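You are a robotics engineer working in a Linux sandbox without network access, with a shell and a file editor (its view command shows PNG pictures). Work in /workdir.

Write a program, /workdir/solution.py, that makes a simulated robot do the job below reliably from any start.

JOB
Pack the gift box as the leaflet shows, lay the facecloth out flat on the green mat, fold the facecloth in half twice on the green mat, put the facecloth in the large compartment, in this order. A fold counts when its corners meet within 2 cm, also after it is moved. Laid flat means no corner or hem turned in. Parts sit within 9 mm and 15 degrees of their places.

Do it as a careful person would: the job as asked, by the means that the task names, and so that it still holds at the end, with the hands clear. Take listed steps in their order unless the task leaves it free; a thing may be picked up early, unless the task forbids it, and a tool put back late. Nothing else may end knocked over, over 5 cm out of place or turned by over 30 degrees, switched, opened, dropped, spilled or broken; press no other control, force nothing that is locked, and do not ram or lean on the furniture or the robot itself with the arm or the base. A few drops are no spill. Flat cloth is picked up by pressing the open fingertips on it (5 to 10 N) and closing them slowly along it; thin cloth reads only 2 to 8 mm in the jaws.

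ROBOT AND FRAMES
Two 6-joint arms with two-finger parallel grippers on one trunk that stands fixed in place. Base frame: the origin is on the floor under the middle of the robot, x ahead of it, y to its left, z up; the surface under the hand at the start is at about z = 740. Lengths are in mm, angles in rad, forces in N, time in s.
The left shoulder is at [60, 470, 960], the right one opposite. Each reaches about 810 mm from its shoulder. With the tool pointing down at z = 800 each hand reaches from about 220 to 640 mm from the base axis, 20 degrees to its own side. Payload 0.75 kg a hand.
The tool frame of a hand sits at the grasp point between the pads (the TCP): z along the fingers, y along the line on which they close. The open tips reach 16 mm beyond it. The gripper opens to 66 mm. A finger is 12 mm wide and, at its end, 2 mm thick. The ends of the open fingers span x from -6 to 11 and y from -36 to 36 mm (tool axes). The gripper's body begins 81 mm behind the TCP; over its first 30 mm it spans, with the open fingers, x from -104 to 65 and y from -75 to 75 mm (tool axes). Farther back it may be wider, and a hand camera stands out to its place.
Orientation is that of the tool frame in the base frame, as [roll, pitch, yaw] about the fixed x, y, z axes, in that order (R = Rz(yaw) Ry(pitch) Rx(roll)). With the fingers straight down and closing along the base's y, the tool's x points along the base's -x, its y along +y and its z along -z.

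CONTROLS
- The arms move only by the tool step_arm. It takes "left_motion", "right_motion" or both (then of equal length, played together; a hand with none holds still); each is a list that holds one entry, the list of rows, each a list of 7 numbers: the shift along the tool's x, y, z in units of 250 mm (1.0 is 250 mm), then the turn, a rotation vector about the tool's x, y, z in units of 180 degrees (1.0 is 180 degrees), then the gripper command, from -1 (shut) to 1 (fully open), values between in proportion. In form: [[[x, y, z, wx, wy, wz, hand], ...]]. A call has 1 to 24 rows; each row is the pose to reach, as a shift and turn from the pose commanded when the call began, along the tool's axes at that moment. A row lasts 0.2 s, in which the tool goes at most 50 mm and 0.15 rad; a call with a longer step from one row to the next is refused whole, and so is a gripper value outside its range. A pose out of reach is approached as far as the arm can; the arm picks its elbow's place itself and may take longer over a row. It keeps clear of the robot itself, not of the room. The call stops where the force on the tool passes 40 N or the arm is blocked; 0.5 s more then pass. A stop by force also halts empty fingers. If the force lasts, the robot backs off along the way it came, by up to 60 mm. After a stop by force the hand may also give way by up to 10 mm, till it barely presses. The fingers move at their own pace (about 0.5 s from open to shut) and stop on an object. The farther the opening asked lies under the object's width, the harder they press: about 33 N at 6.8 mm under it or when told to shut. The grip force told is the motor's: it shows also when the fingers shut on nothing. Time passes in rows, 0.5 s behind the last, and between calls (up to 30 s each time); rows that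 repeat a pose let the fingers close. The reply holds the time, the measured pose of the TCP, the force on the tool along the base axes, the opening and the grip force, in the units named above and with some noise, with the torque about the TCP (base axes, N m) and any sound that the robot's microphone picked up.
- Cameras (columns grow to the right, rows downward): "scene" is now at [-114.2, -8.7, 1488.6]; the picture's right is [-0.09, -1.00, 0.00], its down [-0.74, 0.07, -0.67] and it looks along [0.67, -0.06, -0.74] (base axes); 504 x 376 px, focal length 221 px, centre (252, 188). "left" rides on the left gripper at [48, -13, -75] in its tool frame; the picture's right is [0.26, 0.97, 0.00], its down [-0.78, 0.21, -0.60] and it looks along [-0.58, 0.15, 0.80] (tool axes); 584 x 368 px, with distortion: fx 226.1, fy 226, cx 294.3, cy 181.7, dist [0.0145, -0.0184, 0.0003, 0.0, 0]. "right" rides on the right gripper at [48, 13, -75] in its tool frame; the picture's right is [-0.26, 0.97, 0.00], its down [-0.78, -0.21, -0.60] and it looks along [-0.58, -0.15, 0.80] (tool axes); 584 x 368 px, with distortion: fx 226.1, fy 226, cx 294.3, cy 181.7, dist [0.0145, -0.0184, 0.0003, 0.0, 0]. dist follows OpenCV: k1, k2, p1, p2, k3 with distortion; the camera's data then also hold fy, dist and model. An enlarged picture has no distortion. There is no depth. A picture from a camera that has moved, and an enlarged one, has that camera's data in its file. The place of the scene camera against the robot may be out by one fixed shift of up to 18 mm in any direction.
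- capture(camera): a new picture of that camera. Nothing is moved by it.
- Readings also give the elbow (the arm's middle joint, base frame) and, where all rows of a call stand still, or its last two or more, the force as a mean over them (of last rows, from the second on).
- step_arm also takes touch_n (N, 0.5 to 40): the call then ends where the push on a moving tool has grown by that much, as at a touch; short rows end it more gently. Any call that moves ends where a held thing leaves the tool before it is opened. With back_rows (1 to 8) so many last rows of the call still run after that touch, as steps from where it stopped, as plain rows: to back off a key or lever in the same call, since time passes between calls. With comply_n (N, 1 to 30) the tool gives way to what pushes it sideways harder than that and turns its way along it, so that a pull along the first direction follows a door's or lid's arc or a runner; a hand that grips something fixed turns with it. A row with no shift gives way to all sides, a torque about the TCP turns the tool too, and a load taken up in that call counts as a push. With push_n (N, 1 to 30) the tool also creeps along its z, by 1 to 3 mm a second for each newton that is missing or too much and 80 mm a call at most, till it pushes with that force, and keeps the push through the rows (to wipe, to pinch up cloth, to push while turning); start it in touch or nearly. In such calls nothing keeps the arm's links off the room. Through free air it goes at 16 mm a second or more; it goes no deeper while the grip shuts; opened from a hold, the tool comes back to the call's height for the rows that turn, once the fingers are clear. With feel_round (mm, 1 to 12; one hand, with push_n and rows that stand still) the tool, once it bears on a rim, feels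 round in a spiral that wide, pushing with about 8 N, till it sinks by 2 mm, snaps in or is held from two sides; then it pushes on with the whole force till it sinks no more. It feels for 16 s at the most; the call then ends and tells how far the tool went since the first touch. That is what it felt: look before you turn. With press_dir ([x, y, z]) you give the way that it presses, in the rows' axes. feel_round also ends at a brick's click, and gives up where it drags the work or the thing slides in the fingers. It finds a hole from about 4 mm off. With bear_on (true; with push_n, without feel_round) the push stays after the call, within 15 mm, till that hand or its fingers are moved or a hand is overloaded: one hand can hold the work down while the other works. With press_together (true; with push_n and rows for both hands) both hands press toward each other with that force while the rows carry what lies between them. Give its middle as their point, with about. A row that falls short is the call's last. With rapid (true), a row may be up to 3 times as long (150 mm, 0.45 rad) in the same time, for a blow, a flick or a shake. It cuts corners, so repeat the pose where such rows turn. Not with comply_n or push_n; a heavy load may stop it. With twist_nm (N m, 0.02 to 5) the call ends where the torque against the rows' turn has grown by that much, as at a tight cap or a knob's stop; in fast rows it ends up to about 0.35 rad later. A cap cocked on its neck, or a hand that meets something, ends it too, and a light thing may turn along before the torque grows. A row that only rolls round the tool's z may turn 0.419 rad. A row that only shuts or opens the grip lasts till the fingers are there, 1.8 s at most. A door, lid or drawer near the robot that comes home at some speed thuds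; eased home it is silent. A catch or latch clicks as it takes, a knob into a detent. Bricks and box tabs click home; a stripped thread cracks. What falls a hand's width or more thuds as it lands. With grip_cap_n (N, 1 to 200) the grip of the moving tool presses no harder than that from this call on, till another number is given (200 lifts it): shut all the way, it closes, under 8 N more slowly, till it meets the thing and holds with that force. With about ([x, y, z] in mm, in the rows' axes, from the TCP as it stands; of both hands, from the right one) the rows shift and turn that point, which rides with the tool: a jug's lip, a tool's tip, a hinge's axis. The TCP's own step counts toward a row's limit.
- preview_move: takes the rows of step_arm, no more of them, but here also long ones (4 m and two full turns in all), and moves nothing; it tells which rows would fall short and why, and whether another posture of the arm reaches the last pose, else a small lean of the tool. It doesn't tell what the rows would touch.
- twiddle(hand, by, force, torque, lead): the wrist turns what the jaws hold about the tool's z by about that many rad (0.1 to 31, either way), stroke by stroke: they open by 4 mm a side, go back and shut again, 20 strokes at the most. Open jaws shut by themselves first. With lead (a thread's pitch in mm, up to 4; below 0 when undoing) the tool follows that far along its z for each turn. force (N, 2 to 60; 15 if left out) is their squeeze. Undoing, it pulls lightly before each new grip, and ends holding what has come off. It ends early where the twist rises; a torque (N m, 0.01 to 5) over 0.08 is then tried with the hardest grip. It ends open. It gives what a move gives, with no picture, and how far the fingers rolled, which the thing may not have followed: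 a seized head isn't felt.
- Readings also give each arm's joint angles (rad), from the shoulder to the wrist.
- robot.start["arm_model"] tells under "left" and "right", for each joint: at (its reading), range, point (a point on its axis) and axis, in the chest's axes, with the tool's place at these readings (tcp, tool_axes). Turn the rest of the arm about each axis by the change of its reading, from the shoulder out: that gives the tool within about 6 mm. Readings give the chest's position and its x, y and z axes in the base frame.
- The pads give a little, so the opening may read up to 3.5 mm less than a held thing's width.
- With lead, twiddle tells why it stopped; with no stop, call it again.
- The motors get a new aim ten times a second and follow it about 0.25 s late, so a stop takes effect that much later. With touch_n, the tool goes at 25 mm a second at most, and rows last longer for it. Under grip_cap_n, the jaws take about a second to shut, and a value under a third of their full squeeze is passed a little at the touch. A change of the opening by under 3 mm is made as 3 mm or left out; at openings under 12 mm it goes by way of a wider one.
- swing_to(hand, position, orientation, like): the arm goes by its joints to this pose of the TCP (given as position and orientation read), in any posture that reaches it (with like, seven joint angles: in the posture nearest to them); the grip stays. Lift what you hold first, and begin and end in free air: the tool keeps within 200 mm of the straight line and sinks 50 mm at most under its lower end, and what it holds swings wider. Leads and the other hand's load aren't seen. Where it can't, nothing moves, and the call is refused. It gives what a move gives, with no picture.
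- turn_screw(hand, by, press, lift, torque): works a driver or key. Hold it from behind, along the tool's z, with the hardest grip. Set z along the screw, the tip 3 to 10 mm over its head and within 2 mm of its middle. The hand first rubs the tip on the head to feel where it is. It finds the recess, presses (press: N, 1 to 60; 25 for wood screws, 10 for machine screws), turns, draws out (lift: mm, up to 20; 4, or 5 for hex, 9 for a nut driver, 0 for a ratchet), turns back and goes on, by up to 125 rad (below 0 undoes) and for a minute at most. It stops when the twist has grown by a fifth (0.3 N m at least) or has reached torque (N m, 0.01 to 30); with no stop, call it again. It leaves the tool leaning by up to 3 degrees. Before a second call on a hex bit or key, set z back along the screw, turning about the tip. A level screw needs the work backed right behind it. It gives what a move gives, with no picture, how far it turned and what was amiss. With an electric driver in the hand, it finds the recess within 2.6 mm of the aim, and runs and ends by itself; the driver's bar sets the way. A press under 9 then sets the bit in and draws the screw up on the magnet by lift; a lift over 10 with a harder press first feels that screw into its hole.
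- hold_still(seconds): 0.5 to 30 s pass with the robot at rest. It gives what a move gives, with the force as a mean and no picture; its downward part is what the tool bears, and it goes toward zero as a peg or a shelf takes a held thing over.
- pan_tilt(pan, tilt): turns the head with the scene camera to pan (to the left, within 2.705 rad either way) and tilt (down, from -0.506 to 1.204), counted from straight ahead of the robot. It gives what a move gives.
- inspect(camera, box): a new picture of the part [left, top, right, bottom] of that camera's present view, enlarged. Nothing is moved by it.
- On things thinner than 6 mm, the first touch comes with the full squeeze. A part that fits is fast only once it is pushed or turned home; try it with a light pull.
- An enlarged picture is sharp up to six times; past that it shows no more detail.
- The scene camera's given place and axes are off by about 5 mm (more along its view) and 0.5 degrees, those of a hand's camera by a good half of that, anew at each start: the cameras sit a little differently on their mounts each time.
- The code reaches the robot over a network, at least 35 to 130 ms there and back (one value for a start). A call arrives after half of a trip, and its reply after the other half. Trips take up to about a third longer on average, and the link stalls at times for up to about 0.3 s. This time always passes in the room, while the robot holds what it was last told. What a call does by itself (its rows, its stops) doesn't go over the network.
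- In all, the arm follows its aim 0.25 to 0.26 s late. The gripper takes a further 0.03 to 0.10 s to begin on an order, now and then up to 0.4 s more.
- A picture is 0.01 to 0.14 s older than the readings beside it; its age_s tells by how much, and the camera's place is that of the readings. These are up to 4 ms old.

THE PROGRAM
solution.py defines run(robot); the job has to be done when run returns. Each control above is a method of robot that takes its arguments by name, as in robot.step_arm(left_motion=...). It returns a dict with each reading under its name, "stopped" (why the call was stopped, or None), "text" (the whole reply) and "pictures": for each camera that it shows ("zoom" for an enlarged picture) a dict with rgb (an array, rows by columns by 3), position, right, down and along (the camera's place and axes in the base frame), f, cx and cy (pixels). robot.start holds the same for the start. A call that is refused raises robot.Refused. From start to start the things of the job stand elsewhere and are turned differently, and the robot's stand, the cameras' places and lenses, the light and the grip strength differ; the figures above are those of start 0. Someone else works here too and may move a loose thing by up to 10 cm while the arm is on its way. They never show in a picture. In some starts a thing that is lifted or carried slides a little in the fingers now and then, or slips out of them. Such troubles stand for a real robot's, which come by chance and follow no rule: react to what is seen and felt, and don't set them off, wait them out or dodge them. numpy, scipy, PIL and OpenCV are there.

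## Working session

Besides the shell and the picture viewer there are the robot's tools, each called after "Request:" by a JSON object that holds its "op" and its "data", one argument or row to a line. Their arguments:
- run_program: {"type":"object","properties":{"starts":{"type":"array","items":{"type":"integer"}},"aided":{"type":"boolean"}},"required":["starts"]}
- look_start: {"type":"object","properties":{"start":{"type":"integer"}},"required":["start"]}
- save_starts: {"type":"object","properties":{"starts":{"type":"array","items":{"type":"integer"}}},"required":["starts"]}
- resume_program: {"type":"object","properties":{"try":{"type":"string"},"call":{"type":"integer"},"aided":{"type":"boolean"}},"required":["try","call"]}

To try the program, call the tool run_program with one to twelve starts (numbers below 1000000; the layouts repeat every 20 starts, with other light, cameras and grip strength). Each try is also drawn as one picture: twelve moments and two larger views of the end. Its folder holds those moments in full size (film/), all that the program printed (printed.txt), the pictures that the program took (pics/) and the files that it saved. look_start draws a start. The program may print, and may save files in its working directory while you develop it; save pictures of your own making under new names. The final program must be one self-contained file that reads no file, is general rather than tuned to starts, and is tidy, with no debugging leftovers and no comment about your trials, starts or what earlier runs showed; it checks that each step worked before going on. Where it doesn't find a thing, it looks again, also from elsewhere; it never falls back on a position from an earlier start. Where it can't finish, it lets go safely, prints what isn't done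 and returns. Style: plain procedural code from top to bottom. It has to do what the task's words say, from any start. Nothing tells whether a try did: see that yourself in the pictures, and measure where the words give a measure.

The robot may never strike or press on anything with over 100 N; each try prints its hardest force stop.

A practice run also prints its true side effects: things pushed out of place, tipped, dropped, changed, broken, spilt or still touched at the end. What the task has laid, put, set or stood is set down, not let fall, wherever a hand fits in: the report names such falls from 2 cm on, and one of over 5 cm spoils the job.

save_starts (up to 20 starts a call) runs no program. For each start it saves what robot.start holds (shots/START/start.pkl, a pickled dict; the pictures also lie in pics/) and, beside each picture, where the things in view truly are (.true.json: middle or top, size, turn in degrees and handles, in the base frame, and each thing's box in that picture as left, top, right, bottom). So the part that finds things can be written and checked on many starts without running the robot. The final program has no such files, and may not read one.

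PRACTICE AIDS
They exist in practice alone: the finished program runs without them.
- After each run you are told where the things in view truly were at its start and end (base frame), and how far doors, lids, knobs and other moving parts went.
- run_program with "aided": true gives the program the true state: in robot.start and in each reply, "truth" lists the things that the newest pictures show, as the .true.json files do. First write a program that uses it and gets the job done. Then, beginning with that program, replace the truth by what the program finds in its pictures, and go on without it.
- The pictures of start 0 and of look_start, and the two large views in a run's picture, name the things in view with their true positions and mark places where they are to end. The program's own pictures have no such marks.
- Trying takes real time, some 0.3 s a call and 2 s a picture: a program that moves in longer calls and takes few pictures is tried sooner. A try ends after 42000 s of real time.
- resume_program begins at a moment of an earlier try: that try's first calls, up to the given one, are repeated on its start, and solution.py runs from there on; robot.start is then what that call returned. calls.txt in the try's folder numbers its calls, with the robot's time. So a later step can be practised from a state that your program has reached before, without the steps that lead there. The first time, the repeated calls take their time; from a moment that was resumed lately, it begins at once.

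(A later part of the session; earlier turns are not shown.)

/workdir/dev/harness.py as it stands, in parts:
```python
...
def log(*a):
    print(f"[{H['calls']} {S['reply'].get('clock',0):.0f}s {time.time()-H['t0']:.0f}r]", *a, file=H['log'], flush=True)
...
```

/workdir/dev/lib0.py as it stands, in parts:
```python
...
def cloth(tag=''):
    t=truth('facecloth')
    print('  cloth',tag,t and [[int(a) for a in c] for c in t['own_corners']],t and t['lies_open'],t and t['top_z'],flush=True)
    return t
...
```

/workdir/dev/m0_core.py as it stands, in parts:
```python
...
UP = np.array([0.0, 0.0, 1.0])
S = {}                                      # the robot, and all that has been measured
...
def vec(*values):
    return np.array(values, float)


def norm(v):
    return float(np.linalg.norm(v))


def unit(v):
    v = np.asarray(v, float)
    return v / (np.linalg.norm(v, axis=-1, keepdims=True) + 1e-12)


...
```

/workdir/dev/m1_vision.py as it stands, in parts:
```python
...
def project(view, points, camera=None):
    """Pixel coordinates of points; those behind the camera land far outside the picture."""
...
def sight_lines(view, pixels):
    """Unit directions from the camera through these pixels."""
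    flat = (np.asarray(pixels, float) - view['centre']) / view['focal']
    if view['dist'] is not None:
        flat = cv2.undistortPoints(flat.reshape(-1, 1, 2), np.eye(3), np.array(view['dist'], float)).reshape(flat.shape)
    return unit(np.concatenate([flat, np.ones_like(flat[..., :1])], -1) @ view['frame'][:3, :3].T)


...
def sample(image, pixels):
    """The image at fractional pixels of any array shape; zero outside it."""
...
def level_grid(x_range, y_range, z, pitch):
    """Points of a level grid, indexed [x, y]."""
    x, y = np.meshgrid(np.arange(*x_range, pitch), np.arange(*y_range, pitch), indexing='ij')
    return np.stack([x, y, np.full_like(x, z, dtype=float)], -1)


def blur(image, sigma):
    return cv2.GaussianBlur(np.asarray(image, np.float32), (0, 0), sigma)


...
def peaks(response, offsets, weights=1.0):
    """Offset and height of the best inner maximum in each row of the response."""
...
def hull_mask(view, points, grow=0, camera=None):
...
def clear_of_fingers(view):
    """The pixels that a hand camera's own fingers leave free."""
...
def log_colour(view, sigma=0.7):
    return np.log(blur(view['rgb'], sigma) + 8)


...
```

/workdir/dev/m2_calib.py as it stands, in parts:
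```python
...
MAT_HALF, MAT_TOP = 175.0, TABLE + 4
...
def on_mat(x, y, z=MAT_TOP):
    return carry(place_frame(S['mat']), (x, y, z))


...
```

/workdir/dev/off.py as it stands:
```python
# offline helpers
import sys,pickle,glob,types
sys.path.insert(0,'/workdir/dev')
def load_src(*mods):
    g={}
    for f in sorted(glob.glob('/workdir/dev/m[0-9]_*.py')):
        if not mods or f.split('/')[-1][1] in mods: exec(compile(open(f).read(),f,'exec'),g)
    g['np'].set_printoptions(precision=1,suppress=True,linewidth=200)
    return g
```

View /workdir/v/a.png

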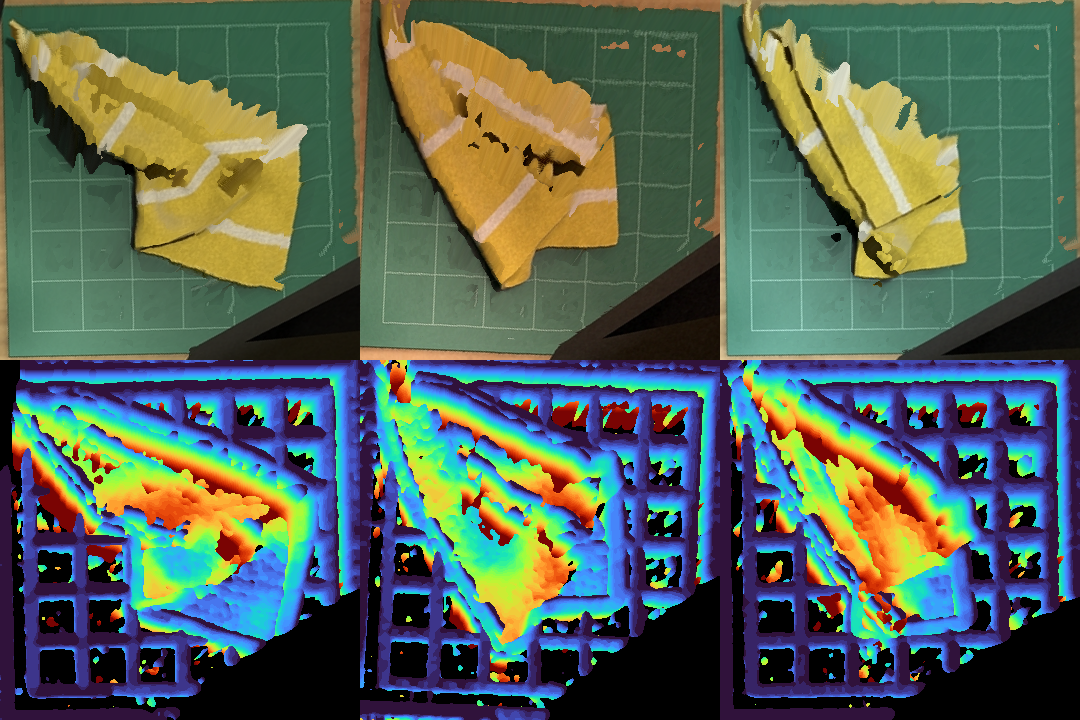

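```bash
cd /workdir/dev; cat > t6.py <<'EOF'
from off import *
g=load_src(); globals().update(g)
np.set_printoptions(precision=2)
for st in range(8):
    D=pickle.load(open(f'/workdir/runs/008_start{st}/data.pkl','rb')); S.update(D['S'])
    for tag,k in (('start',0),('start_st',2)):
        e=[v for v in D['views'] if v['tag']==tag][k]; v=e['view']
        L=log_colour(v,1.0); F=np.dstack([L[...,1]-L[...,0],L[...,2]-L[...,1],L[...,1]])
        ok=clear_of_fingers(v)
        m=hull_mask(v,np.array([on_mat(x,y) for x in(-165,165) for y in (-165,165)]))&ok
        w=hull_mask(v,np.array([on_mat(x,y,740) for x in(-165,165) for y in (190,230)]))&ok
        mat=np.median(F[m],0); c=m&(F[...,0]<mat[0]-0.35)&(F[...,2]>3.5); y=c&(F[...,1]<np.percentile(F[c][:,1],70)); s=c&(F[...,1]>np.percentile(F[c][:,1],96))
        print(st,v['name'][:4],'mat',mat,'yel',np.median(F[y],0),'p90',round(np.percentile(F[c][:,1],80),2),'stripe',np.median(F[s],0),'wood',np.median(F[w],0))
print(np.degrees(S['limits']['right']))
EOF
python3 t6.py
```

```text
0 scen mat [ 0.69 -0.04  4.87] yel [ 0.07 -0.64  5.08] p90 -0.32 stripe [0.17 0.04 5.43] wood [ 0.04 -0.17  5.2 ]
0 left mat [ 0.37 -0.16  4.9 ] yel [-0.15 -0.83  4.98] p90 -0.47 stripe [-0.04 -0.08  5.41] wood [-0.16 -0.27  5.2 ]
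1 scen mat [ 0.45 -0.2   4.96] yel [-0.13 -0.78  5.34] p90 -0.49 stripe [-0.04 -0.1   5.48] wood [-0.17 -0.32  5.33]
1 left mat [ 0.35 -0.18  4.97] yel [-0.12 -0.82  5.29] p90 -0.51 stripe [-0.03 -0.1   5.43] wood [-0.11 -0.27  5.39]
2 scen mat [ 0.47 -0.21  4.74] yel [-0.14 -0.83  5.03] p90 -0.49 stripe [-0.04 -0.11  5.31] wood [-0.18 -0.34  5.11]
2 left mat [ 0.35 -0.24  4.76] yel [-0.17 -0.9   4.99] p90 -0.55 stripe [-0.07 -0.14  5.3 ] wood [-0.2  -0.32  5.19]
3 scen mat [ 0.45 -0.27  4.7 ] yel [-0.18 -0.9   5.08] p90 -0.55 stripe [-0.08 -0.17  5.29] wood [-0.21 -0.42  5.09]
3 left mat [ 0.37 -0.25  4.67] yel [-0.15 -0.9   4.96] p90 -0.56 stripe [-0.05 -0.16  5.2 ] wood [-0.17 -0.37  5.07]
4 scen mat [ 0.48 -0.2   4.76] yel [-0.14 -0.86  5.15] p90 -0.47 stripe [-0.04 -0.11  5.34] wood [-0.18 -0.33  5.14]
4 left mat [ 0.36 -0.19  4.81] yel [-0.15 -0.86  5.12] p90 -0.5 stripe [-0.06 -0.13  5.3 ] wood [-0.19 -0.3   5.22]
5 scen mat [ 0.45 -0.16  4.61] yel [-0.2  -0.77  4.94] p90 -0.45 stripe [-0.1  -0.06  5.18] wood [-0.24 -0.31  5.04]
5 left mat [ 0.23 -0.26  4.68] yel [-0.3  -0.89  4.86] p90 -0.54 stripe [-0.2  -0.18  5.21] wood [-0.32 -0.38  5.17]
6 scen mat [ 0.45 -0.2   4.75] yel [-0.15 -0.85  5.13] p90 -0.47 stripe [-0.05 -0.11  5.31] wood [-0.19 -0.33  5.13]
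6 left mat [ 0.42 -0.19  4.8 ] yel [-0.09 -0.86  5.13] p90 -0.51 stripe [ 0.01 -0.1   5.3 ] wood [-0.12 -0.28  5.19]
7 scen mat [ 0.46 -0.23  4.71] yel [-0.15 -0.85  5.05] p90 -0.51 stripe [-0.05 -0.13  5.29] wood [-0.19 -0.37  5.14]
7 left mat [ 0.3  -0.27  4.72] yel [-0.21 -0.91  4.97] p90 -0.57 stripe [-0.11 -0.17  5.26] wood [-0.23 -0.37  5.25]
[[-175. -104.    2. -175. -105. -175.]
 [ 175.   70.  178.  175.  126.  175.]]
```

```bash
cd /workdir/dev; cat > m5_clothsee.py <<'EOF'


# ---------------------------------------------------------------- seeing the cloth

SIDE = 278.0                                # of the facecloth
PITCH = 1.5                                 # of a top view


def disc(radius):
    size = 2 * int(round(radius)) + 1
    return cv2.getStructuringElement(cv2.MORPH_ELLIPSE, (size, size))


def morph(mask, operation, radius):
    return cv2.morphologyEx(mask.astype(np.uint8), operation, disc(radius)) > 0


def largest_part(mask):
    labels, count = ndimage.label(mask)
    return labels == np.argmax(np.bincount(labels.ravel(), minlength=2)[1:]) + 1


def tint(view, sigma=0.8):
    """log(green / red) and log(blue / green), counted from what this camera makes of the mat."""
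    return np.diff(log_colour(view, sigma), axis=2) - S['mat_tint'][view['name']]


def cloth_mask(view, region):
    """The facecloth's pixels, yellow with white stripes, within the outline of the points `region`."""
    scale = view['focal'][0] / norm(np.mean(region, axis=0) - view['frame'][:3, 3])
    green, blue = np.moveaxis(tint(view), 2, 0)
    allowed = hull_mask(view, region) & clear_of_fingers(view) & (green < -0.27) & (green > -0.95)
    yellow = morph(allowed & (blue < -0.36), cv2.MORPH_OPEN, 1.5 * scale)
    yellow &= largest_part(morph(yellow, cv2.MORPH_CLOSE, 11 * scale))
    if not yellow.any():
        return yellow
    bright = view['rgb'][..., 1] > 0.8 * np.median(view['rgb'][..., 1][yellow])
    white = morph(allowed & bright & (blue > -0.01), cv2.MORPH_OPEN, 2 * scale) & morph(yellow, cv2.MORPH_DILATE, 14 * scale)
    between = allowed & morph(yellow | white, cv2.MORPH_CLOSE, 11 * scale)
    return ndimage.binary_fill_holes(largest_part(morph(yellow | white | between, cv2.MORPH_CLOSE, 2 * scale)))


def grain(view):
    """The fine texture of a picture, at an even contrast."""
    level = np.log(view['rgb'][..., :2].mean(axis=2) + 8)
    detail = blur(level, 0.6) - blur(level, 2.2)
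    return detail / np.sqrt(blur(detail ** 2, 2.5) + 2e-5) * clear_of_fingers(view)


def relief(views, mask, origin, normal, depths):
    """The places of the first view's masked pixels, by matching the views on planes `depths` along `normal`."""
    rows, columns = np.nonzero(mask)
    low, high = np.maximum([columns.min() - 8, rows.min() - 8], 0), np.array([columns.max(), rows.max()]) + 9
    crop = np.s_[low[1]:high[1], low[0]:high[0]]
    grains = [grain(view) for view in views]
    own, inside, eye = grains[0][crop], mask[crop].astype(np.float32), views[0]['frame'][:3, 3]
    frame_corners = vec((0, 0), (1, 0), (1, 1), (0, 1)) * (high - low)
    lines, scores = sight_lines(views[0], frame_corners + low), []
    for depth in depths:
        on_plane = eye + lines * (((origin - eye) @ normal + depth) / (lines @ normal))[:, None]
        agree = energy = 0
        for view, other in zip(views[1:], grains[1:]):
            warp = cv2.getPerspectiveTransform(np.float32(frame_corners), np.float32(project(view, on_plane)))
            other = cv2.warpPerspective(other, warp, own.shape[::-1], flags=cv2.INTER_LINEAR | cv2.WARP_INVERSE_MAP)
            agree, energy = agree + own * other, energy + (own ** 2 * (other != 0) + other ** 2) / 2
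        scores.append(blur(agree * inside, 3) / (blur(energy * inside, 3) + 0.05))
    depth, score = np.zeros((2, *own.shape), np.float32)
    depth[mask[crop]], score[mask[crop]] = peaks(np.array(scores)[:, mask[crop]].T, depths)
    sure = score > 0.45
    sure &= abs(depth - ndimage.median_filter(nearest_values(depth, sure), 15)) < 6
    depth = cv2.medianBlur(nearest_values(depth, sure), 5)[mask[crop]]
    lines = sight_lines(views[0], np.c_[columns, rows])
    return eye + lines * (((origin - eye) @ normal + depth) / (lines @ normal))[:, None]


def nearest_values(image, known):
    """The image with every unknown pixel taken from the nearest known one."""
    return image[tuple(ndimage.distance_transform_edt(~known, return_distances=False, return_indices=True))]


def top_view(points, floor):
    """The cloth from straight above: heights over `floor` on a grid, and its outline (anticlockwise, every mm)."""
    origin = points[:, :2].min(axis=0) - 30
    cells = np.round((points[:, :2] - origin) / PITCH).astype(int)
    height = np.full(cells.max(axis=0) + 21, -99, np.float32)
    np.maximum.at(height, tuple(cells.T), points[:, 2] - floor)
    seen = height > -99
    mask = ndimage.binary_fill_holes(largest_part(morph(morph(seen, cv2.MORPH_CLOSE, 2), cv2.MORPH_OPEN, 1)))
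    rim = max(cv2.findContours(mask.astype(np.uint8), cv2.RETR_EXTERNAL, cv2.CHAIN_APPROX_NONE)[0], key=len)[:, 0, ::-1]
    rim = ndimage.gaussian_filter1d(origin + PITCH * rim, 1.2, axis=0, mode='wrap')
    length = np.r_[0, np.cumsum(np.linalg.norm(np.diff(rim, axis=0), axis=1))]
    outline = np.stack([np.interp(np.arange(length[-1]), length, rim[:, k]) for k in (0, 1)], axis=1)
    return dict(origin=origin, mask=mask, height=nearest_values(height, seen) * mask, outline=outline, floor=floor,
                area=mask.sum() * PITCH ** 2, middle=np.r_[origin + PITCH * np.argwhere(mask).mean(axis=0), floor])


def top_values(cloth, key, points):
    return sample(cloth[key], ((np.asarray(points)[..., :2] - cloth['origin']) / PITCH)[..., ::-1])


def fit_line(points):
    """Middle, direction (from the first point toward the last) and scatter of a run of points."""
    middle = points.mean(axis=0)
    _, spread, axes = np.linalg.svd(points - middle, full_matrices=False)
    return middle, axes[0] * np.sign(axes[0] @ (points[-1] - points[0])), spread[-1] / np.sqrt(len(points))


def crossing(a, u, b, v):
    return a + u * np.linalg.lstsq(np.c_[u, -v], b - a, rcond=None)[0][0]


def outline_corners(cloth):
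    """The outline's convex corners, each with a `doubt` that is low for a true corner lying single and flat."""
    outline, found = cloth['outline'], []
    back, ahead = (unit(np.roll(outline, k, axis=0) - outline) for k in (24, -24))
    bend = np.degrees(np.arctan2(ahead[:, 0] * back[:, 1] - ahead[:, 1] * back[:, 0], np.sum(ahead * back, axis=1))) % 360
    for k in np.nonzero((bend == ndimage.minimum_filter1d(bend, 31, mode='wrap')) & (bend < 135))[0]:
        (a, u, rough_a), (b, v, rough_b) = (fit_line(outline[(k + sense * np.arange(6, 42)) % len(outline)]) for sense in (1, -1))
        tip, inward = crossing(a, u, b, v), np.r_[unit(u + v), 0]
        blunt, angle = norm(tip - outline[k]), np.degrees(np.arccos(np.clip(u @ v, -1, 1)))
        tip = np.r_[tip if blunt < 6 else outline[k], cloth['floor']]
        heights = top_values(cloth, 'height', [tip[:2] + s * u + t * v for s in range(6, 40, 4) for t in range(6, 46 - s, 4)])
        doubt = abs(angle - 90) / 12 + max(0, blunt - 3) / 3 + (rough_a + rough_b) / 1.5 + max(0, np.percentile(heights, 80) - 7) / 4
        found.append(dict(tip=tip, inward=inward, angle=angle, height=float(np.median(heights)), doubt=doubt))
    return sorted(found, key=lambda corner: corner['doubt'])
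EOF
cat > drawtop.py <<'EOF'
def draw_top(cloth, cs, centre, truth=None, half=240, label=''):
    G=level_grid((centre[0]+half,centre[0]-half),(centre[1]+half,centre[1]-half),0,-1.5)
    h=top_values(cloth,'height',G); m=top_values(cloth,'mask',G)>0.5
    im=cv2.applyColorMap(np.clip(20+h*6,0,255).astype(np.uint8),cv2.COLORMAP_TURBO)[...,::-1].copy(); im[~m]=255
    P=lambda p:(int(round((centre[1]+half-p[1])/1.5)),int(round((centre[0]+half-p[0])/1.5)))
    cv2.polylines(im,[np.array([P(on_mat(x,y)) for x,y in((-175,-175),(-175,175),(175,175),(175,-175))])],True,(0,160,0))
    for c in cs:
        cv2.line(im,P(c['tip']),P(c['tip']+20*c['inward']),(0,0,0)); cv2.putText(im,f"{c['doubt']:.1f}/{c['height']:.0f}",P(c['tip']-14*c['inward']+(0,25,0)),0,0.36,(0,0,0))
    if truth is not None:
        for t in truth: cv2.circle(im,P(t),3,(255,0,255),1)
    cv2.putText(im,label,(2,12),0,0.4,(0,0,0))
    return im
def tint_from(D):
    S['mat_tint']={}
    for e in D['views']:
        v=e['view']
        if v['name'] in S['mat_tint'] or e['call']<8: continue
        F=np.diff(log_colour(v),axis=2); m=hull_mask(v,np.array([on_mat(x,y) for x in(-165,165) for y in (-165,165)]))&clear_of_fingers(v)
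        if m.sum()>2000: F=F[m]; S['mat_tint'][v['name']]=np.median(F[F[:,0]>np.percentile(F[:,0],40)],0)
EOF
cat > t7.py <<'EOF'
from off import *
g=load_src(); globals().update(g); exec(open('drawtop.py').read())
import time
outs=[]
for st in range(8):
    D=pickle.load(open(f'/workdir/runs/008_start{st}/data.pkl','rb')); S.update(D['S']); tint_from(D)
    for tag in ('lay0_st','lay1_st'):
        es=[v for v in D['views'] if v['tag']==tag]; vs=[es[k]['view'] for k in (1,0,2)]
        t0=time.time()
        reg=np.array([on_mat(x,y,z) for x in(-220,220) for y in (-200,260) for z in (744,800)])
        m=cloth_mask(vs[0],reg); pts=relief(vs,m,on_mat(0,0),UP,np.arange(-6,80,1.5)); cl=top_view(pts,MAT_TOP); cs=outline_corners(cl)
        outs.append(draw_top(cl,cs,on_mat(20,30),es[0]['truth']['facecloth']['own_corners'],210,f'{st} {tag} {time.time()-t0:.1f}s'))
from PIL import Image
Image.fromarray(np.vstack([np.hstack(outs[k:k+4]) for k in range(0,16,4)])).save('/workdir/v/a.png')
EOF
python3 t7.py
```

```text
Traceback (most recent call last):
  File "/workdir/dev/t7.py", line 14, in <module>
    Image.fromarray(np.vstack([np.hstack(outs[k:k+4]) for k in range(0,16,4)])).save('/workdir/v/a.png')
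                               ~~~~~~~~~^^^^^^^^^^^^^
ValueError: all the input array dimensions except for the concatenation axis must match exactly, but along dimension 0, the array at index 0 has size 280 and the array at index 2 has size 281
```

View /workdir/v/a.png

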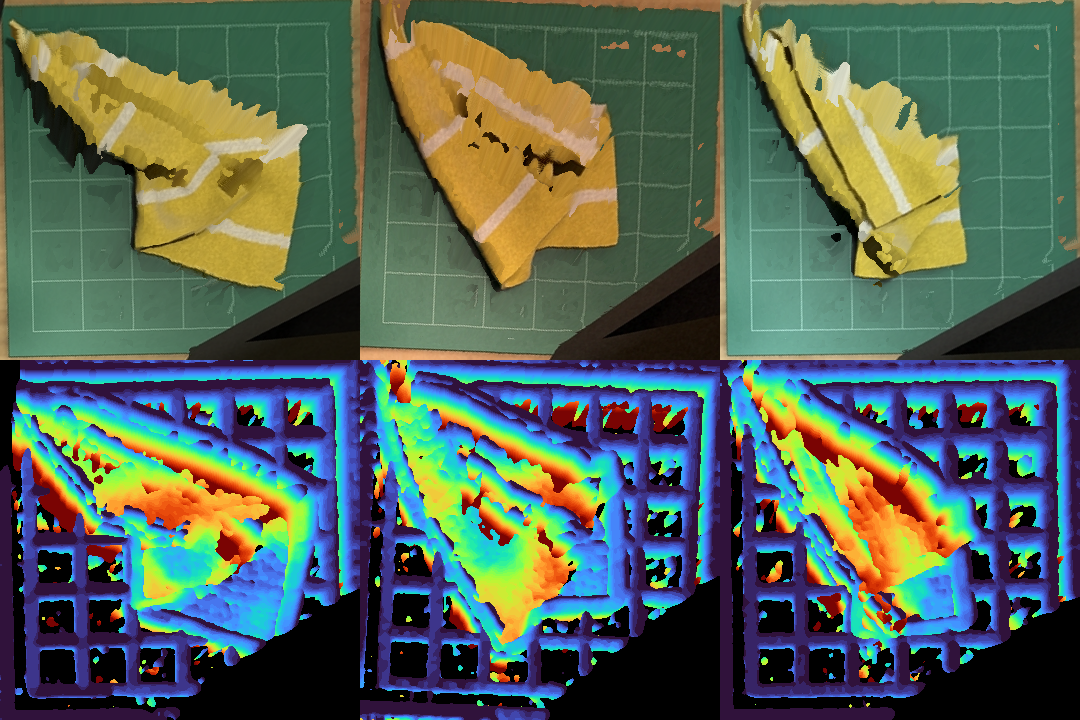

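```bash
cd /workdir/dev; rm -f ../v/a.png; sed -i 's/^    G=level_grid/    centre=np.round(centre); G=level_grid/' drawtop.py; python3 t7.py
```

```text
(no output)
```

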